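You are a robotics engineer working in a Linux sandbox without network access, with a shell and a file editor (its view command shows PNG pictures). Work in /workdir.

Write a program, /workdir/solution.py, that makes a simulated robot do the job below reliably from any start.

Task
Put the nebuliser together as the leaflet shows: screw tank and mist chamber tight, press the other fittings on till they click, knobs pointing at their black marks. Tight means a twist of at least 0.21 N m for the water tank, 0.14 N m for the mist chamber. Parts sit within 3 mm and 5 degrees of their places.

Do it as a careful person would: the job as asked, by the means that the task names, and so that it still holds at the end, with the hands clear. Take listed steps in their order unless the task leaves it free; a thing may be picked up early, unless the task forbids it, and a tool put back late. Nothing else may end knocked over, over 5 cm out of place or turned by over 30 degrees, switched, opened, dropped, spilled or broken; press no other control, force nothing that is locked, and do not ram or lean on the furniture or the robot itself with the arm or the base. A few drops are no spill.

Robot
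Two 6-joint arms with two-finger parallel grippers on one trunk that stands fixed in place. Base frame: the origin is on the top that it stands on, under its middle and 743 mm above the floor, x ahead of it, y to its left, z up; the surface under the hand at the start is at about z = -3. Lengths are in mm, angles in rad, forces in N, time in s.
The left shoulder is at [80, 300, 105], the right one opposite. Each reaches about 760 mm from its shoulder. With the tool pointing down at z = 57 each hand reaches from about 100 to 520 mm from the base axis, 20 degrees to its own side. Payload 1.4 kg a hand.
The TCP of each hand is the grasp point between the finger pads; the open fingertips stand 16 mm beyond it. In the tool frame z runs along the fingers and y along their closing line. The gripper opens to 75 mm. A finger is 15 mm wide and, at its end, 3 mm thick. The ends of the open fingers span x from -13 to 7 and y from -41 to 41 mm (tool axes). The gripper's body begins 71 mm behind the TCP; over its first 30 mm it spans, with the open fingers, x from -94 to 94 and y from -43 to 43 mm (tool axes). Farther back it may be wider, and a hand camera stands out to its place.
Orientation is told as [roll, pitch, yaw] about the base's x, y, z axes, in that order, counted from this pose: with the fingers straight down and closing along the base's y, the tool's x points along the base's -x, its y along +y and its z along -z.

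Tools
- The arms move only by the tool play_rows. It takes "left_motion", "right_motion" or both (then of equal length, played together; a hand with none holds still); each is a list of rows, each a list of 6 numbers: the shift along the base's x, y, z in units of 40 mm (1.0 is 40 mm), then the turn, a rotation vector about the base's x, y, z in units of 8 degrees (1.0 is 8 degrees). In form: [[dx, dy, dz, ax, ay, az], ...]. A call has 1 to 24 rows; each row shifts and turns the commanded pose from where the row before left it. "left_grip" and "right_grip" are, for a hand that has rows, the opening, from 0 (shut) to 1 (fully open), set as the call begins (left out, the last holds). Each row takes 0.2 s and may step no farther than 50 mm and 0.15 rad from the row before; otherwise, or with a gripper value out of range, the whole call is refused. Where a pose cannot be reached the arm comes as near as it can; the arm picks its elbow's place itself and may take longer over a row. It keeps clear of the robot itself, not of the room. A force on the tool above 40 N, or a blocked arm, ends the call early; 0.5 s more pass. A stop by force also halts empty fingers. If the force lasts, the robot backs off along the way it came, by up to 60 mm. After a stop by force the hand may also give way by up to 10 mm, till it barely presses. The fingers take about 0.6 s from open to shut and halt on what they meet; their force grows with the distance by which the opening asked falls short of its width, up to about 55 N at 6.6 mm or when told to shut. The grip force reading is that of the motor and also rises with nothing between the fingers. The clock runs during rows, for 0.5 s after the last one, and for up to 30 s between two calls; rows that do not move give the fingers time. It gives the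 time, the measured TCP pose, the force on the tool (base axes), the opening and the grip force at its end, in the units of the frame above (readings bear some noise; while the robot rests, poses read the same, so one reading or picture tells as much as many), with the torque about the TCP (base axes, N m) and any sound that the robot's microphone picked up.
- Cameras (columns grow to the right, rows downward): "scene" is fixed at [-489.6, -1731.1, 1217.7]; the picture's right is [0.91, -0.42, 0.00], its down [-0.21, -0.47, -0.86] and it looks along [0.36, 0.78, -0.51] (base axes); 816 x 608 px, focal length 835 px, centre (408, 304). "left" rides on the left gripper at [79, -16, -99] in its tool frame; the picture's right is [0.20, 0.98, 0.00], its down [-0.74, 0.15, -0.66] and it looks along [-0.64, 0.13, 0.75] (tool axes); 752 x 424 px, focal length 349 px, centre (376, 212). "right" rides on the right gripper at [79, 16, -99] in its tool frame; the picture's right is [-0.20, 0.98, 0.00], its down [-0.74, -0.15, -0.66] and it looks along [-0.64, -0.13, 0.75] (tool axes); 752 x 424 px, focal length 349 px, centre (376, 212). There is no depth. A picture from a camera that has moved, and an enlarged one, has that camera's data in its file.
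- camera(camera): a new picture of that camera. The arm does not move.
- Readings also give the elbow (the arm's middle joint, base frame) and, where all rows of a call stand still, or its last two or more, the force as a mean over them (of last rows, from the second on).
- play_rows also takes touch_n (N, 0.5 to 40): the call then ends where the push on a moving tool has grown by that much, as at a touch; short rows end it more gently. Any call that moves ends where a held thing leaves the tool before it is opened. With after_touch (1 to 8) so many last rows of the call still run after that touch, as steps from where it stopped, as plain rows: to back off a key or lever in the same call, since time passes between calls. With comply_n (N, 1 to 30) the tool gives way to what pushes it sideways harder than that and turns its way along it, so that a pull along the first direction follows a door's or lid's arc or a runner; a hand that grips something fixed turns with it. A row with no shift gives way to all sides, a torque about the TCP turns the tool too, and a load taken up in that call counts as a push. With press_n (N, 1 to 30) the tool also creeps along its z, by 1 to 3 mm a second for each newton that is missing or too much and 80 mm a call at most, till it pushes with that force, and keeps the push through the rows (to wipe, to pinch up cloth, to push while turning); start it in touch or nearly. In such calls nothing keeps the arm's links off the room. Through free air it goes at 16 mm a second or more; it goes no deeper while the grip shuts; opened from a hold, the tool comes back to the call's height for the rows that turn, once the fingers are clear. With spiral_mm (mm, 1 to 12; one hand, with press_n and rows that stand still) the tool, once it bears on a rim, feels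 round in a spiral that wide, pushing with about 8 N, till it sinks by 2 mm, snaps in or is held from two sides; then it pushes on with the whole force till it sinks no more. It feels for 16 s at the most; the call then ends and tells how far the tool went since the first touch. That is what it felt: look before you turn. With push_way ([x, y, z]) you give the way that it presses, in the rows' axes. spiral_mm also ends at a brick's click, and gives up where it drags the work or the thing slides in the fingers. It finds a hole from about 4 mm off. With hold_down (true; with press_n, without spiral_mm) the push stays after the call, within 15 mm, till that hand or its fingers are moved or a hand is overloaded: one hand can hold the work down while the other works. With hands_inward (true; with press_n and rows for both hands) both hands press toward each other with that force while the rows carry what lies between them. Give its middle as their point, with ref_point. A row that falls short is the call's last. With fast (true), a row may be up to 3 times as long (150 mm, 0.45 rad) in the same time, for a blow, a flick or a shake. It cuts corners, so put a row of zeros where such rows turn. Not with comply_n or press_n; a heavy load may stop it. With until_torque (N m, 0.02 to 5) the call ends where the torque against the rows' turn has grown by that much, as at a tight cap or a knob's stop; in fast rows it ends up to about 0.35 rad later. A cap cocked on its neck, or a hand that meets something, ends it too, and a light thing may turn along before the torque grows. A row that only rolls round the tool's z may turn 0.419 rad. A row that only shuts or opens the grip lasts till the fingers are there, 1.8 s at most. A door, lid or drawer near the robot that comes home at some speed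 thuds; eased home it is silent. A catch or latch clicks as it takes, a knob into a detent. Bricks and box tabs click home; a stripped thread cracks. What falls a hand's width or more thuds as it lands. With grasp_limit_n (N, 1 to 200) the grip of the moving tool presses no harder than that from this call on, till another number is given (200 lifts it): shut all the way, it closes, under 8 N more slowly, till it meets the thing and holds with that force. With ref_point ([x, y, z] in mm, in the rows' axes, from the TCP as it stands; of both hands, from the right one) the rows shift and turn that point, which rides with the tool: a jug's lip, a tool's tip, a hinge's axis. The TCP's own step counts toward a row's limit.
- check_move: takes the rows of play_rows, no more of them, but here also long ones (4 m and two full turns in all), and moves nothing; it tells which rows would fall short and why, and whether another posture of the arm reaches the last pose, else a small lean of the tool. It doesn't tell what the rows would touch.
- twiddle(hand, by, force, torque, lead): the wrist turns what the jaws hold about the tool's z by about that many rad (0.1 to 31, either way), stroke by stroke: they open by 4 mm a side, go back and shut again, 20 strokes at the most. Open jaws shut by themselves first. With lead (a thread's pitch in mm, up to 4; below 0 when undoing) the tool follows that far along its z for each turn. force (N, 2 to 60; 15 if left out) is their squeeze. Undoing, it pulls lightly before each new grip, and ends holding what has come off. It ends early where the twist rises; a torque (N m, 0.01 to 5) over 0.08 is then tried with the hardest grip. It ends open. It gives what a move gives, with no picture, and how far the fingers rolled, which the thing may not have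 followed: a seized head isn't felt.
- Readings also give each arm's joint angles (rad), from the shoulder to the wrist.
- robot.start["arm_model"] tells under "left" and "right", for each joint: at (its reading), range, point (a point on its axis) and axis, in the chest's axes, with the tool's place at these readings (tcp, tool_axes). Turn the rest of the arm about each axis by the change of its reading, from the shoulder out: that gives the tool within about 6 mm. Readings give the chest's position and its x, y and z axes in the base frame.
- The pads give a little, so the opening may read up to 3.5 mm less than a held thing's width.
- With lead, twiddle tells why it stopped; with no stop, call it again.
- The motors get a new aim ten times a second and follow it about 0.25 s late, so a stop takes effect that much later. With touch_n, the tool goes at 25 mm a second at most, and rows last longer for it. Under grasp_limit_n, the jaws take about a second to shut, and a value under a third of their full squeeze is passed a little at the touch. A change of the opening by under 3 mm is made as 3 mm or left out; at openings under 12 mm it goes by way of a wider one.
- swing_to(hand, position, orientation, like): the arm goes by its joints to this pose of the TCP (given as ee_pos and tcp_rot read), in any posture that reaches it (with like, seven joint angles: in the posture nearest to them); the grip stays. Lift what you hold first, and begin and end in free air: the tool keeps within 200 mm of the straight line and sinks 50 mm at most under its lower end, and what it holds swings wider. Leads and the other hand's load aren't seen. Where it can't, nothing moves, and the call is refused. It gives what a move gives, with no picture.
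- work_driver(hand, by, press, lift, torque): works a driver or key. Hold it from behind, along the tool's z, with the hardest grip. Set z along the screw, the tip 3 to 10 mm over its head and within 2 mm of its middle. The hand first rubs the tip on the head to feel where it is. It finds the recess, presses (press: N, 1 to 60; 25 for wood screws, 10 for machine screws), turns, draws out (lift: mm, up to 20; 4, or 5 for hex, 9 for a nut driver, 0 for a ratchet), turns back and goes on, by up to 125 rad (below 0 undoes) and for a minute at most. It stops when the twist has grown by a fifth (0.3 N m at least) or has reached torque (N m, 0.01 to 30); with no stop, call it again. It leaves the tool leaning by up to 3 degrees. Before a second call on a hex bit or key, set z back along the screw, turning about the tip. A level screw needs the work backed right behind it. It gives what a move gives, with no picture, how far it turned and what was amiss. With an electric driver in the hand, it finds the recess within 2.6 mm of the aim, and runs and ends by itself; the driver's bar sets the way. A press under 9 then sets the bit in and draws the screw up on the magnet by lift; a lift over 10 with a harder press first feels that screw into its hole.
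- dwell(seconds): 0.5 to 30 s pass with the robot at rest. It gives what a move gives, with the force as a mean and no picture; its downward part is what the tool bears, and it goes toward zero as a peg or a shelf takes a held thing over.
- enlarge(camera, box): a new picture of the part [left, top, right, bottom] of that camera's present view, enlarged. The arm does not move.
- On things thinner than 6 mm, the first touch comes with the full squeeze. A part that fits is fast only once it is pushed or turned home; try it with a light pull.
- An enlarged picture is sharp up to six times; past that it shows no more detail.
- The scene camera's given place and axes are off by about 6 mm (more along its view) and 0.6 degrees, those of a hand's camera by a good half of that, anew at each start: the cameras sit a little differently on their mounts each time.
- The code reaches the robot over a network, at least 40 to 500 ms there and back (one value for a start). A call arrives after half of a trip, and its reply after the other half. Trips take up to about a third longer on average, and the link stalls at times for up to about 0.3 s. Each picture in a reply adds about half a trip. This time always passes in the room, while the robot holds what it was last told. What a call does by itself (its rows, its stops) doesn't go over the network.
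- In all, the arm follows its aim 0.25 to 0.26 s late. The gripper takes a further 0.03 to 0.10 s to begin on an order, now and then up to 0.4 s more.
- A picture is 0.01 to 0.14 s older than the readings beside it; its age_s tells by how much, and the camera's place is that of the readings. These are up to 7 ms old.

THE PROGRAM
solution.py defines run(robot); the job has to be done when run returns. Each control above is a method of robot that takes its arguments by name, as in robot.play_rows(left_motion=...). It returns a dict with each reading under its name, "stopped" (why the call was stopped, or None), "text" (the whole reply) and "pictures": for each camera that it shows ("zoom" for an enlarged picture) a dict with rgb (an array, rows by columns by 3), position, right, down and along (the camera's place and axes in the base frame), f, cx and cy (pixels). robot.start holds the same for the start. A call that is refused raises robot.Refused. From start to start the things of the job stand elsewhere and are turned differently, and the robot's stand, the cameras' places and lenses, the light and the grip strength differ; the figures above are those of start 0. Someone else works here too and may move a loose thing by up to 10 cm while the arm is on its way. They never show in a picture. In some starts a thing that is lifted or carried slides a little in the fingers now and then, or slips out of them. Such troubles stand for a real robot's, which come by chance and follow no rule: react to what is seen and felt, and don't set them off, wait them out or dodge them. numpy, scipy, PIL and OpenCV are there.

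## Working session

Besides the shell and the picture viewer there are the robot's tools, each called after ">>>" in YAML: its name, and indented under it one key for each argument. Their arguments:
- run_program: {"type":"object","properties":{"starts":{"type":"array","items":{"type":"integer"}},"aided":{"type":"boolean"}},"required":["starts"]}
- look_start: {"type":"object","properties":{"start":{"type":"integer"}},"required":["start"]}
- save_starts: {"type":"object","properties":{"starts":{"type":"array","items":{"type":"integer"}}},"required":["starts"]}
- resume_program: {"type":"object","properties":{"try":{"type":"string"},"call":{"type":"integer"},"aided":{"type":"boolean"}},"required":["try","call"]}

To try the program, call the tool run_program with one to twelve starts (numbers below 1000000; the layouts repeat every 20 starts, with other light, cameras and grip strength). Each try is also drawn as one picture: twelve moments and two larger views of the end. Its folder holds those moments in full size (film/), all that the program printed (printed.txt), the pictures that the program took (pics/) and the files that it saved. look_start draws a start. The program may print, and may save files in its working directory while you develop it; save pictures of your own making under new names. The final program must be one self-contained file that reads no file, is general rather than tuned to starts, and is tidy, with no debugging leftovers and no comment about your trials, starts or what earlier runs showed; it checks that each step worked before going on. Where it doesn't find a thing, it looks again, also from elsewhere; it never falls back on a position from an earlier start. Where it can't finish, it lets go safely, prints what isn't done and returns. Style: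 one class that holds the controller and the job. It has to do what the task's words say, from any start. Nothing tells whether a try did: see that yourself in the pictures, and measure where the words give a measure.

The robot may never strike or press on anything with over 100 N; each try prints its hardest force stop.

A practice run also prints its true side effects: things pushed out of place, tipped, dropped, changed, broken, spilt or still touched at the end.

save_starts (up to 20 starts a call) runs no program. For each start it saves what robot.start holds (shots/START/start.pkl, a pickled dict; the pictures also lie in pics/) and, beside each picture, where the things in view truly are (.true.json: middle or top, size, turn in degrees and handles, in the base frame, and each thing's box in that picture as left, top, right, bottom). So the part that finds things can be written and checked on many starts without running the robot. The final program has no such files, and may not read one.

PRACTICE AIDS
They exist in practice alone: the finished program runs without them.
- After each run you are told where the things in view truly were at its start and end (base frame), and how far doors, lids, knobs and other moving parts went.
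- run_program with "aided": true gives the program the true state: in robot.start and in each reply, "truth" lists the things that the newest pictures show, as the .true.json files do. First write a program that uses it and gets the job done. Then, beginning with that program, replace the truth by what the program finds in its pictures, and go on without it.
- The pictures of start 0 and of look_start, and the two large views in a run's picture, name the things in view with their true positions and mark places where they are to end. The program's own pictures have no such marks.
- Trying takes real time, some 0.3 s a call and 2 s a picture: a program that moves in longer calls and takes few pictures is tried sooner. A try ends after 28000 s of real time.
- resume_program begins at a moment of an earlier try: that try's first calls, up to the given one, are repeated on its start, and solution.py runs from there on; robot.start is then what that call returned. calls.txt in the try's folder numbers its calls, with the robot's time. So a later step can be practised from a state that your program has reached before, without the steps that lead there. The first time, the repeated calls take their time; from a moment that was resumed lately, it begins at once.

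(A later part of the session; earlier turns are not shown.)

```bash
cd /workdir; sed -n 70,143p src/a_geometry.py; cat src/b_shapes.py src/c_vision.py
```

```text
    "water": (58, 82, 118), "green": (30, 84, 46), "red": (112, 24, 26), "blue": (30, 62, 114),
    "yellow": (140, 116, 50), "orange": (145, 72, 20), "teal": (26, 88, 98), "label": (96, 70, 14),
}
PAINT = {name: index for index, name in enumerate(PAINTS)}


def skin(rings, paints, closed=False):
    """The surface over a stack of outlines; a paint holds from its outline to the next."""
    rings = np.array(rings, float)
    count, size = rings.shape[:2]
    here = np.arange(count * size).reshape(count, size)
    ahead = np.roll(here, -1, axis=1)
    points = rings.reshape(-1, 3)
    faces = np.stack([here[:-1], ahead[:-1], ahead[1:], here[1:]], -1).reshape(-1, 4)
    corner = points[faces]
    normals = unit_length(np.cross(corner[:, 2] - corner[:, 0], corner[:, 3] - corner[:, 1]))
    paint = np.repeat([PAINT[name] for name in paints[:count - 1]], size)
    face = here[:-1]
    around = np.stack([here, ahead, np.vstack([face[:1], face]), np.vstack([face, face[-1:]])], -1)
    along = np.stack([face, here[1:], face, np.roll(face, 1, axis=1)], -1)
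    edges = np.vstack([around[:count - closed].reshape(-1, 4), along.reshape(-1, 4)])
    real = norm(normals, axis=1) > 0.5
    edges = edges[(norm(points[edges[:, 0]] - points[edges[:, 1]], axis=1) > 1e-6) & real[edges[:, 2:]].all(1)]
    one, other = edges[:, 2], edges[:, 3]
    sharp = (one == other) | (paint[one] != paint[other]) | ((normals[one] * normals[other]).sum(1) < 0.85)
    return SimpleNamespace(points=points, faces=faces, normals=normals, paint=paint, edges=edges, sharp=sharp)


def join(*meshes):
    first_point = np.cumsum([0] + [len(mesh.points) for mesh in meshes])
    first_face = np.cumsum([0] + [len(mesh.faces) for mesh in meshes])
    whole = SimpleNamespace(**{key: np.concatenate([getattr(mesh, key) for mesh in meshes])
                               for key in ("points", "normals", "paint", "sharp")})
    whole.faces = np.vstack([mesh.faces + p for mesh, p in zip(meshes, first_point)])
    whole.edges = np.vstack([mesh.edges + [p, p, f, f] for mesh, p, f in zip(meshes, first_point, first_face)])
    return whole


def turned(paint, profile, at=(0, 0), sides=48):
    """A round body from (radius, height) pairs that run up its outside and down its inside."""
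    angle = np.arange(sides) * 2 * np.pi / sides
    rings = [np.c_[at[0] + r * np.cos(angle), at[1] + r * np.sin(angle), np.full(sides, z)] for r, z in profile]
    return skin(rings, [paint] * len(profile) if isinstance(paint, str) else paint)


def boxy(paint, core, profile, at=(0, 0), steps=7):
    """A profile led round a rectangle of half sides `core`; one step gives square corners."""
    arc = np.linspace(0, np.pi / 2, steps)
    quarter = np.c_[np.cos(arc), np.sin(arc)] if steps > 1 else np.ones((1, 2))
    signs = np.repeat([(1, 1), (-1, 1), (-1, -1), (1, -1)], steps, axis=0)
    outward = signs * np.vstack([quarter, quarter[::-1]] * 2)
    rings = [np.c_[at + signs * core + r * outward, np.full(len(signs), z)] for r, z in profile]
    return skin(rings, [paint] * len(profile) if isinstance(paint, str) else paint)


def patch(paint, outline):
    """A flat strip, its outline given anticlockwise."""
    outline = np.array(outline, float)
    return skin([outline, (outline + outline[::-1]) / 2], [paint], closed=True)


def plain(mesh):
    """The same surface without edges to look for."""
    mesh.edges, mesh.sharp = mesh.edges[:0], mesh.sharp[:0]
    return mesh


def block(paint, core, profile):
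    """A boxy body with a flat top."""
    sides = boxy(paint, core, profile)
    rim = sides.points.reshape(len(profile), -1, 3)[-1]
    return join(sides, plain(patch(paint if isinstance(paint, str) else paint[-1], rim)))


def unit_shape():
    deck, socket, well, bay = 50, (-64, 0), (12, 30), (76, 30)
    pieces = [
        block(["navy", "white", "white"], (92.98, 45.98),
              [(21.74, 3.87), (22.06, 14.01), (22.06, 44.74), (18.06, deck)]),
        turned("navy", [(32.79, deck), (32.79, 61.55), (30.93, 61.55), (28.62, 58.01), (28.62, deck)], socket),
        turned("steel", [(10.94, deck + 1e-1), (0, deck + 1e-1)], socket, 32),
        turned("navy", [(18.12, deck), (18.12, 63.16), (16.0, 63.16), (14.74, 61.1), (14.74, deck)], well),
        boxy("navy", (25.43, 13.37), [(3.43, deck), (3.43, 67.37), (1.59, 67.37), (0, 64.78), (0, deck)], bay, 1)]
    sweep = np.linspace(-0.68, 1.16, 12)
    for x, paint in ((12, "orange"), (76, "teal")):
        middle = np.array([x, -34, deck + 1e-1])
        arc = np.c_[np.cos(sweep), np.sin(sweep), 0 * sweep]
        pieces += [turned("grey", [(3.95, deck), (3.95, 61.38), (0, 61.38)], middle[:2], 16),
                   patch(paint, middle + np.vstack([20.23 * arc, 17.3 * arc[::-1]])),
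                   patch("black", middle + [(-3.47, 23.99, 0), (0, 16.14, 0), (3.47, 23.99, 0)])]
    return join(*pieces)


def tank_shape():
    return turned("water", [(26, 0), (28.06, 3.1), (28.06, 31.9), (25.9, 32.1), (25.9, 40.8), (24.2, 41.7),
                            (22.9, 40.8), (22.9, 3.5), (0, 3.5)])


def cup_shape():
    return turned("green", [(17.28, 0), (22.26, 20.96), (22.26, 26.3), (25.7, 26.3), (25.7, 27.76), (22.26, 27.76),
                            (22.26, 38), (20.27, 38), (19.14, 35.94), (19.14, 20.96), (14.96, 3.1), (0, 3.1)])


def baffle_shape():
    return turned("red", [(14.1, 1.0), (14.1, 2.55), (2.85, 2.55), (2.85, 29.9), (15.0, 29.9), (15.0, 31.9),
                          (5.95, 37.3), (5.95, 52.45), (5.0, 54.0), (0, 54.0)], sides=36)


def chamber_shape():
    return turned(["grey", "clear", "clear", "white", "white", "white", "grey", "clear"],
                  [(29.8, 0), (29.8, 15.3), (29.75, 35.65), (11.05, 49.9), (11.05, 61.8), (9.65, 64.0), (7.9, 64.0),
                   (7.9, 49.9), (0, 49.9)])


def filter_shape():
    return turned("yellow", [(12.6, 0), (14, 2.2), (14, 25.64), (12.5, 28), (0, 28)])


def battery_shape():
    label = np.array([(-20, -13.2, 23.2), (20, -13.2, 23.2), (20, -13.2, 44), (-20, -13.2, 44)])
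    body = block("black", (22, 10),
                 [(0, 0), (1.5, 0.4), (2.6, 1.5), (3, 3), (3, 47), (2.6, 48.5), (1.5, 49.6), (0, 50)])
    body.sharp[:] = False
    return join(body, patch("label", label), patch("label", label * [-1, -1, 1]))


def cover_shape():
    rings = [(r, 32) for r in (20.7, 15.1, 13.45, 10.07, 8.38, 5.07, 3.35, 0)]
    return turned(["grey"] * 2 + ["grey", "black"] * 4, [(22, 0), (22, 29.5)] + rings)


def knob_shape(paint):
    return join(turned(paint, [(14.03, 0), (14.03, 15.45), (12.48, 17.7), (0, 17.7)]),
                boxy("white", (0, 4.27), [(1.5, 18.0), (1.5, 18.25), (0, 18.25)], (0, 6.79), 1))


def tube_shape():
    return turned("blue", [(14.7, 0), (14.7, 29.3), (11.05, 32.0), (11.05, 42.7), (9.6, 45.0), (7.9, 45.0),
                           (7.9, 0)])


def mouthpiece_shape():
    angle = np.arange(24) * np.pi / 12
    spout = pose([0, 0, 23.33], rot([-0.12, 0, 0]))
    ovals = [apply(spout, np.c_[a * np.cos(angle), np.full(24, -y), b * np.sin(angle)])
             for a, b, y in ((11.03, 8.7, 8), (13.01, 4.15, 36.61), (10.82, 2.67, 36.61), (0, 0, 36.61))]
    return join(turned("white", [(14.75, 0), (14.75, 25.81), (10.71, 31.8), (0, 31.8)]),
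                skin(ovals, ["white", "white", "black"]))


def finger_shape(side):
    """One finger in the tool's frame, its pad at y = 0."""
    cuts = ((-62, 7, -95, 3.5, 26.2), (-55.28, 7, -95, 3.5, 26.2), (-38, 7, -52.98, 2.45, 18.95),
            (-9.92, 7, -28.47, 0.6, 7.15), (16, 7, -4.72, -0.35, 2.55))
    rings = [[(front, side * inner, z), (front, side * outer, z), (back, side * outer, z),
              (back, side * inner, z)][::side] for z, front, back, inner, outer in cuts]
    return join(skin(rings, ["finger"] * 4), plain(patch("finger", rings[-1])))


SHAPES = {
    "unit": unit_shape(), "water tank": tank_shape(), "dose cup": cup_shape(), "mist baffle": baffle_shape(),
    "mist chamber": chamber_shape(), "air filter": filter_shape(), "battery pack": battery_shape(),
    "filter cover": cover_shape(), "timer knob": knob_shape("orange"), "mist knob": knob_shape("teal"),
    "pleated tube": tube_shape(), "mouthpiece": mouthpiece_shape(),
    "finger+": finger_shape(1), "finger-": finger_shape(-1),
    "palm": plain(block("finger", (51, 62), [(1, -90), (1, -62)])),
}
SHAPES["palm"].points[:, 0] -= 44
POINTER = np.linspace((0, 2.5, 18.4), (0, 11.5, 18.4), 12)


def pieces_of(hand):
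    return [(hand, piece) for piece in ("finger+", "finger-", "palm")]


def shapes_of(names):
    """The meshes of things and of the hands' pieces."""
    return [SHAPES[name[1] if isinstance(name, tuple) else name] for name in names]


# ---------------------------------------------------------------- pictures

EDGE_NOISE = 2.0  # pixels; more than an edge point's scatter, since neighbours err together
FAIR_FIT, GOOD_FIT, SURE_FIT = 0.38, 0.45, 0.53


def looks(rgb):
    """Log brightness and two hue values, the latter the same in light and shade."""
    rgb = np.asarray(rgb, np.float32)
    red, green, blue = rgb[..., 0], rgb[..., 1], rgb[..., 2]
    level = (red + green + blue) / 3 + 8
    return np.stack([np.log(level), (red - green) / level, ((red + green) / 2 - blue) / level], -1)


LOOKS = looks(list(PAINTS.values()))
HUE_SLACK = np.float32([{"ground": 0.2, "clear": 0.2, "navy": 0.16, "black": 0.15}.get(name, 0.1) for name in PAINTS])


def develop(picture):
    """A camera's reply as a view with even brightness and no colour cast."""
    rgb = cv2.GaussianBlur(np.asarray(picture["rgb"], np.float32), (0, 0), 0.6)
    pixels = rgb[::6, ::6].reshape(-1, 3)
    level = pixels.mean(1)
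    light = pixels[level >= np.percentile(level, 60)]
    cast = np.median(light / (light.mean(1, keepdims=True) + 1e-3), axis=0)
    rgb *= (135 / (np.percentile(level, 92) + 1) / np.maximum(cast, 0.2)).astype(np.float32)
    axes = Rotation.from_matrix(np.array([picture["right"], picture["down"], picture["along"]]).T).as_matrix()
    return SimpleNamespace(rgb=rgb, f=float(picture["f"]), centre=np.array([picture["cx"], picture["cy"]]) - 0.5,
                           told=pose(picture["position"], axes))


def shrunk(view, factor):
    if factor <= 1:
        return view
    rows, columns = (size // factor for size in view.rgb.shape[:2])
    rgb = cv2.resize(view.rgb[:rows * factor, :columns * factor], (columns, rows), interpolation=cv2.INTER_AREA)
    return SimpleNamespace(rgb=rgb, f=view.f / factor, centre=(view.centre + 0.5) / factor - 0.5)


def project(view, points):
    return view.centre + view.f * points[..., :2] / np.maximum(points[..., 2:], 1)


def inside(view, pixels, margin=0):
    return ((pixels >= margin) & (pixels <= np.array(view.rgb.shape[1::-1]) - 1 - margin)).all(-1)


def sample(image, pixels):
    """The image's values at a table of pixels."""
    return cv2.remap(image, pixels.astype(np.float32), None, cv2.INTER_LINEAR, borderMode=cv2.BORDER_REPLICATE)


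def stage(view, meshes, frames):
    """The faces that look toward the camera, of meshes posed in the camera's frame."""
    corners, planes, paints, owners, bodies = [], [], [], [], []
    for index, (mesh, frame) in enumerate(zip(meshes, frames)):
        points, normals = apply(frame, mesh.points), mesh.normals @ inverse(frame[:3, :3])
        offset = (normals * points[mesh.faces[:, 0]]).sum(1)
        front = offset < -1e-6
        shown = front & (points[mesh.faces, 2].min(1) > 8)
        corners.append(project(view, points)[mesh.faces[shown]])
        planes.append(normals[shown] / offset[shown, None])
        paints.append(mesh.paint[shown])
        owners.append(np.full(shown.sum(), index))
        bodies.append((points, front))
    return SimpleNamespace(corners=np.concatenate(corners), planes=np.concatenate(planes), bodies=bodies,
                           paint=np.concatenate(paints + [[0]]), owner=np.concatenate(owners + [[-1]]))


def first_hit(view, scene, pixels):
    """The nearest face (-1 for none) and its depth at each pixel."""
    low, high = scene.corners.min(1), scene.corners.max(1)
    order = np.argsort(pixels[:, 0])
    columns, rows = pixels[order].T
    begin = np.searchsorted(columns, low[:, 0])
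    face, rank = spread(np.searchsorted(columns, high[:, 0]) - begin)
    ray = begin[face] + rank
    near = (rows[ray] >= low[face, 1]) & (rows[ray] <= high[face, 1])
    face, ray = face[near], order[ray[near]]
    arms = scene.corners[face] - pixels[ray, None]
    ahead = np.roll(arms, -1, axis=1)
    within = (arms[..., 0] * ahead[..., 1] - arms[..., 1] * ahead[..., 0] <= 1e-6).all(1)
    face, ray = face[within], ray[within]
    plane = scene.planes[face]
    depth = 1 / np.maximum((plane[:, :2] * (pixels[ray] - view.centre)).sum(1) / view.f + plane[:, 2], 1e-6)
    back_to_front = np.argsort(-depth)
    nearest, distance = np.full(len(pixels), -1), np.full(len(pixels), np.inf)
    nearest[ray[back_to_front]], distance[ray[back_to_front]] = face[back_to_front], depth[back_to_front]
    return nearest, distance


def visible_edges(view, meshes, frames, wanted, gap, margin=3):
    """Points every `gap` pixels on the edges that the wanted meshes show, with the paint on both sides."""
    scene = stage(view, meshes, frames)
    found = []
    for index in wanted:
        mesh, (points, front) = meshes[index], scene.bodies[index]
        one, other = front[mesh.edges[:, 2]], front[mesh.edges[:, 3]]
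        drawn = ((one != other) | (mesh.sharp & one)) & (points[mesh.edges[:, :2], 2].min(1) > 15)
        edges = mesh.edges[drawn]
        run = project(view, points[edges[:, 1]]) - project(view, points[edges[:, 0]])
        length = norm(run, axis=1)
        ends = np.cumsum(length)
        marks = np.arange(gap / 2, length.sum() - 1e-6, gap)
        edge = np.searchsorted(ends, marks)
        share = ((ends[edge] - marks) / length[edge])[:, None]
        local = share * mesh.points[edges[edge, 0]] + (1 - share) * mesh.points[edges[edge, 1]]
        sides = edges[edge, 2:].T
        border = (one != other)[drawn][edge] | (sides[0] == sides[1]) | (mesh.paint[sides[0]] != mesh.paint[sides[1]])
        found.append((np.full(len(edge), index), local, apply(frames[index], local),
                      unit_length(run[edge, ::-1] * [1, -1]), border))
    body, local, point, normal, border = (np.concatenate(column) for column in zip(*found))
    pixel = project(view, point)
    keep = np.flatnonzero(inside(view, pixel, margin))
    probes = pixel[keep] + np.array([0, -1.5, 1.5])[:, None, None] * normal[keep]
    face, depth = (value.reshape(3, -1) for value in first_hit(view, scene, probes.reshape(-1, 2)))
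    seen = depth[0] > point[keep, 2] - 0.6
    keep, paint = keep[seen], scene.paint[face[1:, seen]]
    bold = (paint[0] != paint[1]) & border[keep]
    if bold.any():
        clear = bold | (cKDTree(pixel[keep[bold]]).query(pixel[keep])[0] > 4.5)
        keep, paint = keep[clear], paint[:, clear]
    return SimpleNamespace(body=body[keep], local=local[keep], point=point[keep], pixel=pixel[keep],
                           normal=normal[keep], paint=paint)


def hue_match(seen, paint):
    """How well (0 to 1) a hue suits a paint, which may look paler or deeper than it is."""
    red, yellow = LOOKS[paint, 1], LOOKS[paint, 2]
    depth = np.clip((seen[..., 1] * red + seen[..., 2] * yellow) / (red ** 2 + yellow ** 2 + 1e-6), 0.45, 1.4)
    miss = (seen[..., 1] - depth * red) ** 2 + (seen[..., 2] - depth * yellow) ** 2
    slack = HUE_SLACK[paint] + 0.22 * depth * np.hypot(red, yellow)
    return 1 / (1 + (miss / (2 * slack ** 2)) ** 2)


def edge_match(before, after, paint):
    """How well (0 to 1) the looks on the two sides of edges suit their paints."""
    first, second = paint[0][:, None], paint[1][:, None]
    step, wanted = after - before, LOOKS[second] - LOOKS[first]
    hue = np.hypot(wanted[..., 1], wanted[..., 2])
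    by_hue, by_light = hue > 0.3, abs(wanted[..., 0]) > 0.75
    hue_step = (step[..., 1] * wanted[..., 1] + step[..., 2] * wanted[..., 2]) * (by_hue / (hue ** 2 + 1e-6))
    light_step = step[..., 0] * (by_light / (wanted[..., 0] + 1e-6))
    right_way = np.where(by_hue | by_light, np.clip(3 * np.maximum(hue_step, light_step), 0.04, 1), 0.8)
    return right_way * (0.1 + 0.9 * hue_match(before, first)) * (0.1 + 0.9 * hue_match(after, second))


def edge_scores(image, pixels, normals, paint):
    """How much the image of looks has the expected edge at each of a table of pixels."""
    across, along = 1.2 * normals, normals[..., ::-1] * np.float32([1.2, -1.2])
    before, after = sample(image, pixels - across), sample(image, pixels + across)
    step, skew = after - before, sample(image, pixels + along) - sample(image, pixels - along)
    contrast, skew = (np.einsum("...k,...k", change, change) for change in (step, skew))
    return edge_match(before, after, paint) * contrast / (contrast + 6 * skew + 0.008)


def telling(edges):
    """Weights of edge points; those between two paints count most."""
    return np.where(edges.paint[0] != edges.paint[1], 1.0, 0.3).astype(np.float32)


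def find_edges(view, edges, reach):
    """The likeliest places of each edge point along its normal: offsets and their weights."""
    offsets = np.arange(-reach - 3, reach + 4)
    line = edges.pixel[:, None] + offsets[:, None] * edges.normal[:, None]
    tangent = edges.normal[:, None, ::-1] * [1, -1]
    strips = [sample(view.rgb, line + side * tangent) for side in (-1.5, 0, 1.5)]
    profile, skew = sum(strips) / 3, (strips[2] - strips[0]) * 2 / 9
    skew = norm(skew[:, 2:-4] + skew[:, 3:-3] + skew[:, 4:-2], axis=2)
    slope = norm(profile[:, 2:] - profile[:, :-2], axis=2)
    left, middle, right = slope[:, 1:-3], slope[:, 2:-2], slope[:, 3:-1]
    peak = (middle >= left) & (middle > right)
    place = offsets[3:-3] + np.clip((right - left) / (2 * (2 * middle - left - right) + 1e-6), -0.5, 0.5)
    seen = looks(profile)
    weight = peak * edge_match(seen[:, 1:-5], seen[:, 5:-1], edges.paint) * middle ** 2 / (middle ** 2 + 100)
    weight *= np.exp(-(skew / (0.35 * middle + 2)) ** 2)
    best = np.argsort(-weight, axis=1)[:, :4]
    return np.take_along_axis(place, best, 1), np.take_along_axis(weight, best, 1)


def edge_slopes(view, edges, slopes, directions):
    """Pixels that each edge point goes along its direction for a unit change of each unknown."""
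    x, y, z = edges.point.T
    pull = np.c_[directions, -(directions[:, 0] * x + directions[:, 1] * y) / z] * (view.f / z)[:, None]
    lever = (pull[:, :, None] * np.c_[edges.local, np.ones(len(z))][:, None]).reshape(-1, 12)
    result = np.zeros((len(z), slopes.shape[0]))
    for body in np.unique(edges.body):
        own = edges.body == body
        result[own] = lever[own] @ slopes[:, body, :3].reshape(-1, 12).T
    return result


def widened(scores):
    """Score maps in which every ridge is a pixel broader on each side."""
    return np.maximum(scores, 0.85 * cv2.dilate(scores.reshape(-1, scores.shape[-1]), None).reshape(scores.shape))


def edge_flow(view, edges, slopes):
    """Pixels that each edge point goes along the columns and the rows for a unit change of each unknown."""
    return np.array([edge_slopes(view, edges, slopes, np.tile(way, (len(edges.body), 1))) for way in np.eye(2)])


def search_edges(view, edges, slopes, drawn_at, random):
    """The likeliest unknowns. Many guesses climb the edge scores, which sharpen as fewer guesses are left."""
    some = np.linspace(0, len(edges.body) - 1, min(len(edges.body), 200)).astype(int)
    flow, weights = edge_flow(view, edges, slopes)[:, some].astype(np.float32), telling(edges)[some]
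    reach = int(min(3.5 * norm(flow, axis=2).mean(1).max() + 2, 36))
    shifts = np.mgrid[-reach:reach + 1, -reach:reach + 1].reshape(2, -1).T
    pixels, normals = np.float32(edges.pixel[some, None] + shifts), np.float32(edges.normal[some, None])
    maps = edge_scores(looks(view.rgb), pixels, normals, edges.paint[:, some]).reshape(len(some), 2 * reach + 1, -1)
    maps = [np.pad(maps.astype(np.float32), ((0, 0), (4, 4), (4, 4)))]
    for _ in range(3):
        maps.append(widened(maps[-1]))
    side = maps[0].shape[1]

    def rating(guesses, blur):
        column, row = np.clip(flow @ np.float32(guesses - drawn_at).T + side / 2, 0, side - 1).astype(np.int32)
        scores = maps[blur].take((np.arange(len(some), dtype=np.int32)[:, None] * side + column) * side + row)
        return weights @ scores / weights.sum() - 0.002 * (guesses ** 2).sum(1)

    across = np.einsum("nk,knu->nu", edges.normal[some], flow)
    stiffness, modes = np.linalg.eigh(across.T @ across / len(some))
    guesses = drawn_at * random.random((6000, 1)) + 1.2 * random.normal(size=(6000, len(slopes)))
    scores = rating(guesses, 3)
    for blur, count in ((3, 300), (2, 200), (2, 120), (1, 80), (1, 50), (1, 30), (0, 20), (0, 10)):
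        steps = random.normal(size=(count, 3000 // count, len(slopes))) / np.sqrt(3 + 3 * stiffness / (blur + 0.6) ** 2)
        steps[:, 0] = 0
        tried = guesses[np.argsort(-scores)[:count], None] + steps @ modes.T
        scores = rating(tried.reshape(-1, len(slopes)), blur).reshape(count, -1)
        guesses, scores = tried[np.arange(count), scores.argmax(1)], scores.max(1)
    return guesses[scores.argmax()]


def snap_edges(view, edges, slopes, guess, noise):
    """Draws the edges onto those of the picture nearby. Gives the unknowns, their information and the quality."""
    places, weights = find_edges(view, edges, 5)
    slope, step = edge_slopes(view, edges, slopes, edges.normal), np.zeros(len(guess))
    for blur in (2.0, 1.5, 1.2, 1.0, 0.8, 0.7, 0.7):
        near = weights * np.exp(-0.5 * ((places - (slope @ step)[:, None]) / blur) ** 2)
        total = near.sum(1)
        aim, trust = (near * places).sum(1) / (total + 1e-9), total / (total + 0.12)
        weighted = slope.T * trust / noise ** 2
        certainty = np.eye(len(guess)) + weighted @ slope
        step = np.linalg.solve(certainty, weighted @ aim - guess)
    quality = trust @ telling(edges) / (telling(edges).sum() + 2)
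    return SimpleNamespace(guess=guess + step, certainty=certainty, quality=quality)


def fit_edges(view, edges_at, slopes):
    """Fits unknowns of unit variance from coarse to fine, anew from each result till two agree."""
    guess, random = np.zeros(len(slopes)), np.random.default_rng(0)
    edges = edges_at(guess, view, 5)
    fits = [SimpleNamespace(guess=guess, certainty=np.eye(len(guess)), quality=0.0)]
    if len(edges.body) < 8:
        return fits[0]
    doubt = np.sqrt((edge_slopes(view, edges, slopes, edges.normal) ** 2).sum(1).mean())
    coarse = int(np.clip(min(max(doubt / 3, 2), np.ptp(edges.pixel, axis=0).mean() / 45), 1, 6))
    levels = [shrunk(view, factor) for factor in [coarse] + [2] * (coarse > 2) + [1, 1]]
    while len(fits) < 3 or (len(fits) < 5 and norm(fits[-1].guess - fits[-2].guess) > 0.3):
        edges = edges_at(guess, levels[0], 1.5)
        if len(edges.body) < 8:
            break
        guess = search_edges(levels[0], edges, slopes, guess, random)
        for level in levels:
            edges = edges_at(guess, level, 3 if level is view else 2)
            if len(edges.body) < 8:
                break
            fit = snap_edges(level, edges, slopes, guess, EDGE_NOISE * level.f / view.f)
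            guess = fit.guess
        fits.append(fit if len(edges.body) >= 8 else fits[0])
    return max(fits, key=lambda fit: fit.quality - 0.002 * fit.guess @ fit.guess)


def scanner(view, hidden):
    """A function that rates edges (0 to 1) at each of many shifts in space, by the pixels that aren't hidden."""
    image, free = looks(view.rgb), 1 - cv2.dilate(hidden, None, iterations=2, borderValue=1)
    pixels = np.float32(np.indices(free.shape)[::-1].transpose(1, 2, 0))

    @cache
    def scores(direction, before, after):
        normal = np.float32([np.cos(direction * np.pi / 8), np.sin(direction * np.pi / 8)])
        return widened(np.float32(edge_scores(image, pixels, normal, np.array([[before], [after]])) * free))

    def rate(edges, shifts):
        some = np.linspace(0, len(edges.body) - 1, min(len(edges.body), 90)).astype(int)
        spots = project(view, np.float32(edges.point[some, None]) + np.float32(shifts)) + 0.5
        column, row = np.clip(spots, 0, pixels[-1, -1]).astype(int).transpose(2, 0, 1)
        directions = np.round(np.arctan2(*edges.normal[some].T[::-1]) * 8 / np.pi).astype(int) % 16
        found = [scores(*kind).take(spot)
                 for *kind, spot in zip(directions, *edges.paint[:, some], row * free.shape[1] + column)]
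        return np.average(found, axis=0, weights=telling(edges)[some])

    return rate
```

>>> run_program:
  starts: [100,101,102,103,104,105,106,107,108,109]

```text
start 100: the program ran to its end; ended at 1348 s after 658 calls; force stops 0; side effects: none; picture: runs/041_start100/film.png
truly, at the start (base frame, mm): nebuliser unit middle [307.0, -32.0, 28.0], turned 91.0 degrees; dose cup middle [240.0, 210.0, 18.0], turned -82.0 degrees; mist baffle middle [288.0, 272.0, 26.0], turned -82.0 degrees; air filter middle [261.0, -301.0, 14.0], turned -86.0 degrees; water tank middle [336.0, 330.0, 20.0], turned -82.0 degrees; mist chamber middle [225.0, 320.0, 30.0], turned -82.0 degrees; pleated tube middle [350.0, 225.0, 21.0], turned -82.0 degrees; mouthpiece middle [376.0, -228.0, 16.0], turned -86.0 degrees; filter cover middle [266.0, -231.0, 16.0], turned -86.0 degrees; battery pack middle [393.0, -348.0, 24.0], turned -66.0 degrees; timer knob middle [254.0, -372.0, 10.0], turned -61.0 degrees; mist knob middle [324.0, -365.0, 10.0], turned -121.0 degrees; controls tray middle [321.0, -297.0, 4.0], turned -86.0 degrees; chamber tray middle [288.0, 268.0, 4.0], turned -82.0 degrees; nebuliser leaflet middle [542.0, 16.0, 130.0], turned -87.0 degrees
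truly, at the end (base frame, mm): nebuliser unit middle [306.0, -33.0, 28.0], turned 91.0 degrees; dose cup middle [307.0, -92.0, 76.0], turned -148.0 degrees; mist baffle middle [307.0, -92.0, 86.0], turned -164.0 degrees; water tank middle [307.0, -92.0, 63.0], turned 176.0 degrees; mist chamber middle [307.0, -92.0, 103.0], turned -59.0 degrees; pleated tube middle [307.0, -92.0, 140.0], turned -134.0 degrees; mouthpiece middle [317.0, -92.0, 163.0], turned 91.0 degrees; filter cover middle [278.0, -22.0, 58.0], turned 12.0 degrees; battery pack middle [277.0, 37.0, 67.0], turned 91.0 degrees; timer knob middle [337.0, -21.0, 52.0], turned 91.0 degrees; mist knob middle [336.0, 38.0, 52.0], turned 91.0 degrees; chamber tray middle [288.0, 268.0, 4.0], turned -82.0 degrees; controls tray middle [321.0, -297.0, 4.0], turned -86.0 degrees; nebuliser leaflet middle [542.0, 16.0, 130.0], turned -87.0 degrees

start 101: the program ran to its end; ended at 1217 s after 631 calls; force stops 0; side effects: none; picture: runs/041_start101/film.png
truly, at the start (base frame, mm): nebuliser unit middle [282.0, 45.0, 33.0], turned -2.0 degrees; dose cup middle [266.0, 277.0, 22.0], turned -94.0 degrees; mist baffle middle [332.0, 335.0, 30.0], turned -94.0 degrees; air filter middle [239.0, -215.0, 16.0], turned -94.0 degrees; water tank middle [398.0, 388.0, 24.0], turned -94.0 degrees; mist chamber middle [274.0, 402.0, 35.0], turned -94.0 degrees; pleated tube middle [390.0, 269.0, 25.0], turned -94.0 degrees; mouthpiece middle [358.0, -160.0, 18.0], turned -94.0 degrees; filter cover middle [253.0, -148.0, 18.0], turned -94.0 degrees; battery pack middle [359.0, -276.0, 28.0], turned -74.0 degrees; timer knob middle [223.0, -282.0, 11.0], turned -69.0 degrees; mist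 knob middle [291.0, -284.0, 11.0], turned -129.0 degrees; chamber tray middle [332.0, 330.0, 6.0], turned -94.0 degrees; controls tray middle [297.0, -219.0, 4.0], turned -94.0 degrees; nebuliser leaflet middle [552.0, 28.0, 130.0], turned -94.0 degrees
truly, at the end (base frame, mm): nebuliser unit middle [282.0, 45.0, 33.0], turned -2.0 degrees; dose cup middle [215.0, 47.0, 87.0], turned -103.0 degrees; mist baffle middle [215.0, 48.0, 98.0], turned -158.0 degrees; water tank middle [215.0, 48.0, 72.0], turned -136.0 degrees; mist chamber middle [215.0, 48.0, 117.0], turned 11.0 degrees; pleated tube middle [215.0, 48.0, 158.0], turned -149.0 degrees; mouthpiece middle [215.0, 37.0, 185.0], turned -2.0 degrees; filter cover middle [296.0, 76.0, 67.0], turned -104.0 degrees; battery pack middle [362.0, 73.0, 76.0], turned -2.0 degrees; timer knob middle [293.0, 9.0, 60.0], turned -1.0 degrees; mist knob middle [359.0, 7.0, 60.0], turned -2.0 degrees; chamber tray middle [332.0, 330.0, 6.0], turned -94.0 degrees; controls tray middle [297.0, -219.0, 4.0], turned -94.0 degrees
dose cup: the dose cup isn't where it was

start 102: the program ran to its end; ended at 1258 s after 655 calls; force stops 0; side effects: none; picture: runs/041_start102/film.png
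truly, at the start (base frame, mm): nebuliser unit middle [258.0, 79.0, 33.0], turned 49.0 degrees; dose cup middle [318.0, 302.0, 21.0], turned -103.0 degrees; mist baffle middle [395.0, 350.0, 29.0], turned -103.0 degrees; air filter middle [216.0, -178.0, 15.0], turned -103.0 degrees; water tank middle [471.0, 394.0, 23.0], turned -103.0 degrees; mist chamber middle [347.0, 427.0, 35.0], turned -103.0 degrees; pleated tube middle [444.0, 273.0, 25.0], turned -103.0 degrees; mouthpiece middle [345.0, -142.0, 18.0], turned -103.0 degrees; filter cover middle [241.0, -113.0, 17.0], turned -103.0 degrees; battery pack middle [327.0, -259.0, 27.0], turned -83.0 degrees; timer knob middle [189.0, -243.0, 10.0], turned -78.0 degrees; mist knob middle [257.0, -256.0, 10.0], turned -138.0 degrees; chamber tray middle [394.0, 345.0, 5.0], turned -103.0 degrees; controls tray middle [274.0, -191.0, 3.0], turned -103.0 degrees; nebuliser leaflet middle [576.0, 44.0, 129.0], turned -102.0 degrees
truly, at the end (base frame, mm): nebuliser unit middle [258.0, 79.0, 33.0], turned 49.0 degrees; dose cup middle [212.0, 27.0, 88.0], turned 178.0 degrees; mist baffle middle [211.0, 27.0, 100.0], turned 165.0 degrees; water tank middle [212.0, 27.0, 73.0], turned -159.0 degrees; mist chamber middle [212.0, 27.0, 119.0], turned -81.0 degrees; pleated tube middle [212.0, 27.0, 162.0], turned -152.0 degrees; mouthpiece middle [221.0, 19.0, 189.0], turned 49.0 degrees; filter cover middle [242.0, 109.0, 67.0], turned -77.0 degrees; battery pack middle [288.0, 161.0, 77.0], turned 49.0 degrees; timer knob middle [294.0, 64.0, 60.0], turned 49.0 degrees; mist knob middle [339.0, 116.0, 60.0], turned 49.0 degrees; chamber tray middle [394.0, 345.0, 5.0], turned -103.0 degrees; controls tray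 middle [274.0, -191.0, 3.0], turned -103.0 degrees; nebuliser leaflet middle [576.0, 44.0, 129.0], turned -102.0 degrees

start 103: the program ran to its end; ended at 1130 s after 579 calls; force stops 0; side effects: none; picture: runs/041_start103/film.png
truly, at the start (base frame, mm): nebuliser unit middle [310.0, 60.0, 26.0], turned -161.0 degrees; dose cup middle [340.0, 268.0, 15.0], turned -105.0 degrees; mist baffle middle [413.0, 311.0, 23.0], turned -105.0 degrees; air filter middle [215.0, -211.0, 10.0], turned -105.0 degrees; water tank middle [484.0, 349.0, 17.0], turned -105.0 degrees; mist chamber middle [370.0, 384.0, 28.0], turned -105.0 degrees; pleated tube middle [455.0, 238.0, 19.0], turned -105.0 degrees; mouthpiece middle [345.0, -179.0, 13.0], turned -105.0 degrees; filter cover middle [242.0, -147.0, 12.0], turned -105.0 degrees; battery pack middle [324.0, -295.0, 21.0], turned -85.0 degrees; timer knob middle [187.0, -275.0, 5.0], turned -80.0 degrees; mist knob middle [254.0, -290.0, 5.0], turned -140.0 degrees; chamber tray middle [411.0, 306.0, 0.0], turned -105.0 degrees; controls tray middle [273.0, -226.0, -1.0], turned -105.0 degrees; nebuliser leaflet middle [581.0, 22.0, 125.0], turned -105.0 degrees
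truly, at the end (base frame, mm): nebuliser unit middle [310.0, 61.0, 26.0], turned -160.0 degrees; dose cup middle [370.0, 82.0, 78.0], turned -135.0 degrees; mist baffle middle [369.0, 82.0, 88.0], turned -137.0 degrees; water tank middle [370.0, 82.0, 64.0], turned 154.0 degrees; mist chamber middle [370.0, 82.0, 107.0], turned 100.0 degrees; pleated tube middle [370.0, 82.0, 146.0], turned -130.0 degrees; mouthpiece middle [367.0, 92.0, 171.0], turned -160.0 degrees; filter cover middle [309.0, 28.0, 59.0], turned -78.0 degrees; battery pack middle [249.0, 7.0, 67.0], turned -160.0 degrees; timer knob middle [288.0, 88.0, 52.0], turned -161.0 degrees; mist knob middle [228.0, 67.0, 52.0], turned -161.0 degrees; chamber tray middle [411.0, 306.0, 0.0], turned -105.0 degrees; controls tray middle [273.0, -226.0, -1.0], turned -105.0 degrees

start 104: the program ran to its end; ended at 1194 s after 603 calls; force stops 0; side effects: none; picture: runs/041_start104/film.png
truly, at the start (base frame, mm): nebuliser unit middle [309.0, 30.0, 30.0], turned -15.0 degrees; dose cup middle [251.0, 252.0, 19.0], turned -87.0 degrees; mist baffle middle [307.0, 314.0, 27.0], turned -87.0 degrees; air filter middle [289.0, -255.0, 14.0], turned -86.0 degrees; water tank middle [364.0, 371.0, 21.0], turned -87.0 degrees; mist chamber middle [245.0, 371.0, 32.0], turned -87.0 degrees; pleated tube middle [370.0, 257.0, 22.0], turned -87.0 degrees; mouthpiece middle [408.0, -178.0, 16.0], turned -86.0 degrees; filter cover middle [294.0, -182.0, 16.0], turned -86.0 degrees; battery pack middle [426.0, -302.0, 25.0], turned -66.0 degrees; timer knob middle [282.0, -329.0, 9.0], turned -61.0 degrees; mist knob middle [355.0, -321.0, 9.0], turned -121.0 degrees; controls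 tray middle [351.0, -251.0, 2.0], turned -86.0 degrees; chamber tray middle [308.0, 309.0, 4.0], turned -87.0 degrees; nebuliser leaflet middle [569.0, 42.0, 129.0], turned -86.0 degrees
truly, at the end (base frame, mm): nebuliser unit middle [308.0, 30.0, 30.0], turned -15.0 degrees; dose cup middle [247.0, 46.0, 81.0], turned -162.0 degrees; mist baffle middle [248.0, 47.0, 92.0], turned -162.0 degrees; mist chamber middle [247.0, 47.0, 110.0], turned -107.0 degrees; pleated tube middle [247.0, 47.0, 149.0], turned -140.0 degrees; mouthpiece middle [244.0, 36.0, 174.0], turned -15.0 degrees; filter cover middle [328.0, 56.0, 62.0], turned -108.0 degrees; battery pack middle [389.0, 39.0, 71.0], turned -15.0 degrees; timer knob middle [311.0, -6.0, 55.0], turned -14.0 degrees; mist knob middle [372.0, -22.0, 55.0], turned -15.0 degrees; chamber tray middle [308.0, 309.0, 4.0], turned -87.0 degrees; controls tray middle [351.0, -251.0, 2.0], turned -86.0 degrees; nebuliser leaflet middle [569.0, 42.0, 129.0], turned -86.0 degrees

start 105: the program ran to its end; ended at 1587 s after 733 calls; force stops 0; side effects: none; picture: runs/041_start105/film.png
truly, at the start (base frame, mm): nebuliser unit middle [287.0, 173.0, 27.0], turned 101.0 degrees; dose cup middle [174.0, 358.0, 15.0], turned -76.0 degrees; mist baffle middle [220.0, 436.0, 24.0], turned -76.0 degrees; air filter middle [296.0, -118.0, 9.0], turned -76.0 degrees; water tank middle [267.0, 508.0, 17.0], turned -76.0 degrees; mist chamber middle [143.0, 481.0, 29.0], turned -76.0 degrees; pleated tube middle [297.0, 390.0, 19.0], turned -76.0 degrees; mouthpiece middle [402.0, -19.0, 12.0], turned -76.0 degrees; battery pack middle [443.0, -141.0, 21.0], turned -56.0 degrees; timer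 knob middle [303.0, -194.0, 4.0], turned -51.0 degrees; mist knob middle [374.0, -173.0, 4.0], turned -111.0 degrees; nebuliser leaflet middle [522.0, 224.0, 123.0], turned -76.0 degrees; controls tray middle [358.0, -102.0, -3.0], turned -76.0 degrees; chamber tray middle [221.0, 431.0, -1.0], turned -76.0 degrees
truly, at the end (base frame, mm): nebuliser unit middle [287.0, 173.0, 27.0], turned 101.0 degrees; dose cup middle [300.0, 107.0, 81.0], turned -81.0 degrees; mist baffle middle [299.0, 108.0, 93.0], turned 175.0 degrees; mist chamber middle [300.0, 107.0, 112.0], turned -147.0 degrees; pleated tube middle [300.0, 107.0, 154.0], turned -147.0 degrees; mouthpiece middle [311.0, 109.0, 181.0], turned 102.0 degrees; battery pack middle [241.0, 246.0, 71.0], turned 101.0 degrees; timer knob middle [320.0, 192.0, 54.0], turned 101.0 degrees; mist knob middle [307.0, 259.0, 54.0], turned 101.0 degrees; chamber tray middle [221.0, 431.0, -1.0], turned -76.0 degrees; nebuliser leaflet middle [522.0, 224.0, 123.0], turned -76.0 degrees; controls tray middle [358.0, -102.0, -3.0], turned -76.0 degrees
dose cup: the dose cup isn't where it was

start 106: the program ran to its end; ended at 1422 s after 677 calls; force stops 0; side effects: none; picture: runs/041_start106/film.png
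truly, at the start (base frame, mm): nebuliser unit middle [326.0, -35.0, 31.0], turned -180.0 degrees; dose cup middle [243.0, 196.0, 19.0], turned -77.0 degrees; mist baffle middle [291.0, 271.0, 28.0], turned -77.0 degrees; air filter middle [349.0, -285.0, 14.0], turned -77.0 degrees; water tank middle [340.0, 341.0, 21.0], turned -77.0 degrees; mist chamber middle [216.0, 319.0, 33.0], turned -77.0 degrees; pleated tube middle [366.0, 223.0, 23.0], turned -77.0 degrees; mouthpiece middle [459.0, -189.0, 16.0], turned -77.0 degrees; filter cover middle [343.0, -209.0, 16.0], turned -77.0 degrees; battery pack middle [496.0, -313.0, 26.0], turned -57.0 degrees; timer knob middle [353.0, -361.0, 9.0], turned -52.0 degrees; mist knob middle [426.0, -343.0, 9.0], turned -112.0 degrees; controls tray middle [412.0, -271.0, 2.0], turned -77.0 degrees; chamber tray middle [292.0, 266.0, 3.0], turned -77.0 degrees; nebuliser leaflet middle [586.0, 50.0, 128.0], turned -77.0 degrees
truly, at the end (base frame, mm): nebuliser unit middle [326.0, -35.0, 31.0], turned 180.0 degrees; dose cup middle [394.0, -35.0, 85.0], turned -131.0 degrees; mist baffle middle [394.0, -36.0, 96.0], turned -146.0 degrees; mist chamber middle [394.0, -35.0, 115.0], turned 147.0 degrees; pleated tube middle [394.0, -35.0, 157.0], turned -115.0 degrees; mouthpiece middle [394.0, -24.0, 184.0], turned 180.0 degrees; battery pack middle [247.0, -66.0, 74.0], turned 180.0 degrees; chamber tray middle [292.0, 266.0, 3.0], turned -77.0 degrees; controls tray middle [412.0, -271.0, 2.0], turned -77.0 degrees

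start 107: the program ran to its end; ended at 1173 s after 615 calls; force stops 0; side effects: none; picture: runs/041_start107/film.png
truly, at the start (base frame, mm): nebuliser unit middle [252.0, 5.0, 32.0], turned -39.0 degrees; dose cup middle [280.0, 225.0, 21.0], turned -96.0 degrees; mist baffle middle [347.0, 279.0, 29.0], turned -96.0 degrees; air filter middle [226.0, -266.0, 16.0], turned -96.0 degrees; water tank middle [413.0, 327.0, 23.0], turned -96.0 degrees; mist chamber middle [293.0, 346.0, 34.0], turned -96.0 degrees; pleated tube middle [400.0, 212.0, 25.0], turned -96.0 degrees; mouthpiece middle [352.0, -215.0, 18.0], turned -96.0 degrees; filter cover middle [244.0, -198.0, 18.0], turned -96.0 degrees; battery pack middle [347.0, -335.0, 27.0], turned -76.0 degrees; timer knob middle [206.0, -335.0, 11.0], turned -71.0 degrees; mist knob middle [276.0, -340.0, 11.0], turned -131.0 degrees; chamber tray middle [346.0, 274.0, 6.0], turned -96.0 degrees; controls tray middle [286.0, -273.0, 5.0], turned -96.0 degrees; nebuliser leaflet middle [554.0, -26.0, 130.0], turned -96.0 degrees
truly, at the end (base frame, mm): nebuliser unit middle [252.0, 5.0, 32.0], turned -40.0 degrees; dose cup middle [202.0, 45.0, 84.0], turned -159.0 degrees; mist baffle middle [203.0, 45.0, 95.0], turned -156.0 degrees; water tank middle [202.0, 46.0, 70.0], turned -93.0 degrees; mist chamber middle [202.0, 46.0, 114.0], turned -117.0 degrees; pleated tube middle [202.0, 46.0, 153.0], turned -143.0 degrees; mouthpiece middle [195.0, 38.0, 179.0], turned -40.0 degrees; filter cover middle [280.0, 20.0, 65.0], turned -122.0 degrees; battery pack middle [330.0, -21.0, 74.0], turned -40.0 degrees; timer knob middle [239.0, -30.0, 58.0], turned -40.0 degrees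; mist knob middle [289.0, -71.0, 58.0], turned -40.0 degrees; controls tray middle [286.0, -273.0, 5.0], turned -96.0 degrees; chamber tray middle [346.0, 274.0, 6.0], turned -96.0 degrees; nebuliser leaflet middle [554.0, -26.0, 130.0], turned -96.0 degrees

start 108: the program ran to its end; ended at 1284 s after 614 calls; force stops 0; side effects: none; picture: runs/041_start108/film.png
truly, at the start (base frame, mm): nebuliser unit middle [323.0, 77.0, 32.0], turned 72.0 degrees; dose cup middle [267.0, 294.0, 21.0], turned -91.0 degrees; mist baffle middle [328.0, 354.0, 29.0], turned -91.0 degrees; air filter middle [260.0, -200.0, 16.0], turned -91.0 degrees; water tank middle [390.0, 408.0, 23.0], turned -91.0 degrees; mist chamber middle [269.0, 415.0, 34.0], turned -91.0 degrees; pleated tube middle [388.0, 292.0, 24.0], turned -91.0 degrees; mouthpiece middle [382.0, -136.0, 18.0], turned -91.0 degrees; filter cover middle [271.0, -129.0, 18.0], turned -91.0 degrees; battery pack middle [390.0, -258.0, 27.0], turned -71.0 degrees; timer knob middle [247.0, -272.0, 11.0], turned -66.0 degrees; mist knob middle [318.0, -271.0, 11.0], turned -126.0 degrees; chamber tray middle [328.0, 349.0, 6.0], turned -91.0 degrees; controls tray middle [321.0, -201.0, 4.0], turned -91.0 degrees; nebuliser leaflet middle [564.0, 71.0, 130.0], turned -91.0 degrees
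truly, at the end (base frame, mm): nebuliser unit middle [323.0, 77.0, 32.0], turned 72.0 degrees; dose cup middle [303.0, 15.0, 84.0], turned -168.0 degrees; mist baffle middle [303.0, 16.0, 95.0], turned -161.0 degrees; water tank middle [303.0, 15.0, 70.0], turned -155.0 degrees; mist chamber middle [303.0, 15.0, 113.0], turned 17.0 degrees; pleated tube middle [303.0, 15.0, 153.0], turned -139.0 degrees; mouthpiece middle [313.0, 12.0, 179.0], turned 73.0 degrees; filter cover middle [298.0, 98.0, 64.0], turned -57.0 degrees; battery pack middle [318.0, 159.0, 73.0], turned 73.0 degrees; timer knob middle [359.0, 78.0, 58.0], turned 72.0 degrees; mist knob middle [379.0, 139.0, 58.0], turned 72.0 degrees; chamber tray middle [328.0, 349.0, 6.0], turned -91.0 degrees; controls tray middle [321.0, -201.0, 4.0], turned -91.0 degrees; nebuliser leaflet middle [564.0, 71.0, 130.0], turned -91.0 degrees

start 109: the program ran to its end; ended at 1346 s after 625 calls; force stops 0; side effects: none; picture: runs/041_start109/film.png
truly, at the start (base frame, mm): nebuliser unit middle [323.0, 18.0, 33.0], turned -2.0 degrees; dose cup middle [317.0, 298.0, 22.0], turned -97.0 degrees; mist baffle middle [384.0, 350.0, 30.0], turned -97.0 degrees; water tank middle [450.0, 396.0, 24.0], turned -97.0 degrees; mist chamber middle [332.0, 416.0, 35.0], turned -97.0 degrees; pleated tube middle [435.0, 283.0, 25.0], turned -97.0 degrees; mouthpiece middle [367.0, -160.0, 19.0], turned -97.0 degrees; filter cover middle [256.0, -141.0, 19.0], turned -97.0 degrees; battery pack middle [361.0, -283.0, 28.0], turned -77.0 degrees; timer knob middle [216.0, -281.0, 12.0], turned -72.0 degrees; mist knob middle [288.0, -288.0, 12.0], turned -132.0 degrees; chamber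 tray middle [383.0, 345.0, 7.0], turned -97.0 degrees; controls tray middle [298.0, -219.0, 6.0], turned -97.0 degrees; nebuliser leaflet middle [583.0, 96.0, 132.0], turned -99.0 degrees
truly, at the end (base frame, mm): nebuliser unit middle [323.0, 18.0, 33.0], turned -3.0 degrees; dose cup middle [260.0, 21.0, 84.0], turned -166.0 degrees; mist baffle middle [260.0, 21.0, 95.0], turned -158.0 degrees; water tank middle [259.0, 21.0, 70.0], turned 168.0 degrees; mist chamber middle [259.0, 21.0, 113.0], turned -52.0 degrees; pleated tube middle [259.0, 21.0, 152.0], turned -144.0 degrees; mouthpiece middle [259.0, 11.0, 177.0], turned -3.0 degrees; filter cover middle [336.0, 47.0, 65.0], turned -46.0 degrees; battery pack middle [399.0, 44.0, 74.0], turned -3.0 degrees; timer knob middle [333.0, -16.0, 58.0], turned -3.0 degrees; mist knob middle [396.0, -19.0, 58.0], turned -3.0 degrees; controls tray middle [298.0, -219.0, 6.0], turned -97.0 degrees; chamber tray middle [383.0, 345.0, 7.0], turned -97.0 degrees; nebuliser leaflet middle [583.0, 96.0, 132.0], turned -99.0 degrees
```

```bash
cd /workdir; cp solution.py old/solution_041.py; for s in $(seq 100 109); do echo "$s: $(cat runs/041_start$s/printed.txt | tr '\n' ';' | cut -c1-200)"; done; ls runs/041_start106 runs/041_start106/film; ls runs/041_start106/pics | tail -5; grep -c . runs/041_start106/calls.txt; head -3 runs/041_start106/calls.txt
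```

```text
100: 
101: dose cup: the dose cup isn't where it was;
102: 
103: 
104: 
105: dose cup: the dose cup isn't where it was;
106: 
107: 
108: 
109: 
runs/041_start106:
calls.txt
film
film.png
pics
printed.txt
solution.py

runs/041_start106/film:
00_0s.png
01_55s.png
02_97s.png
03_156s.png
04_221s.png
05_345s.png
06_480s.png
07_697s.png
08_817s.png
09_1007s.png
10_1178s.png
11_1422s.png
715_right.png
724_zoom.json
724_zoom.png
727_zoom.json
727_zoom.png
677
1 0.9 s swing_to
2 4.3 s play_rows
3 4.5 s camera
```

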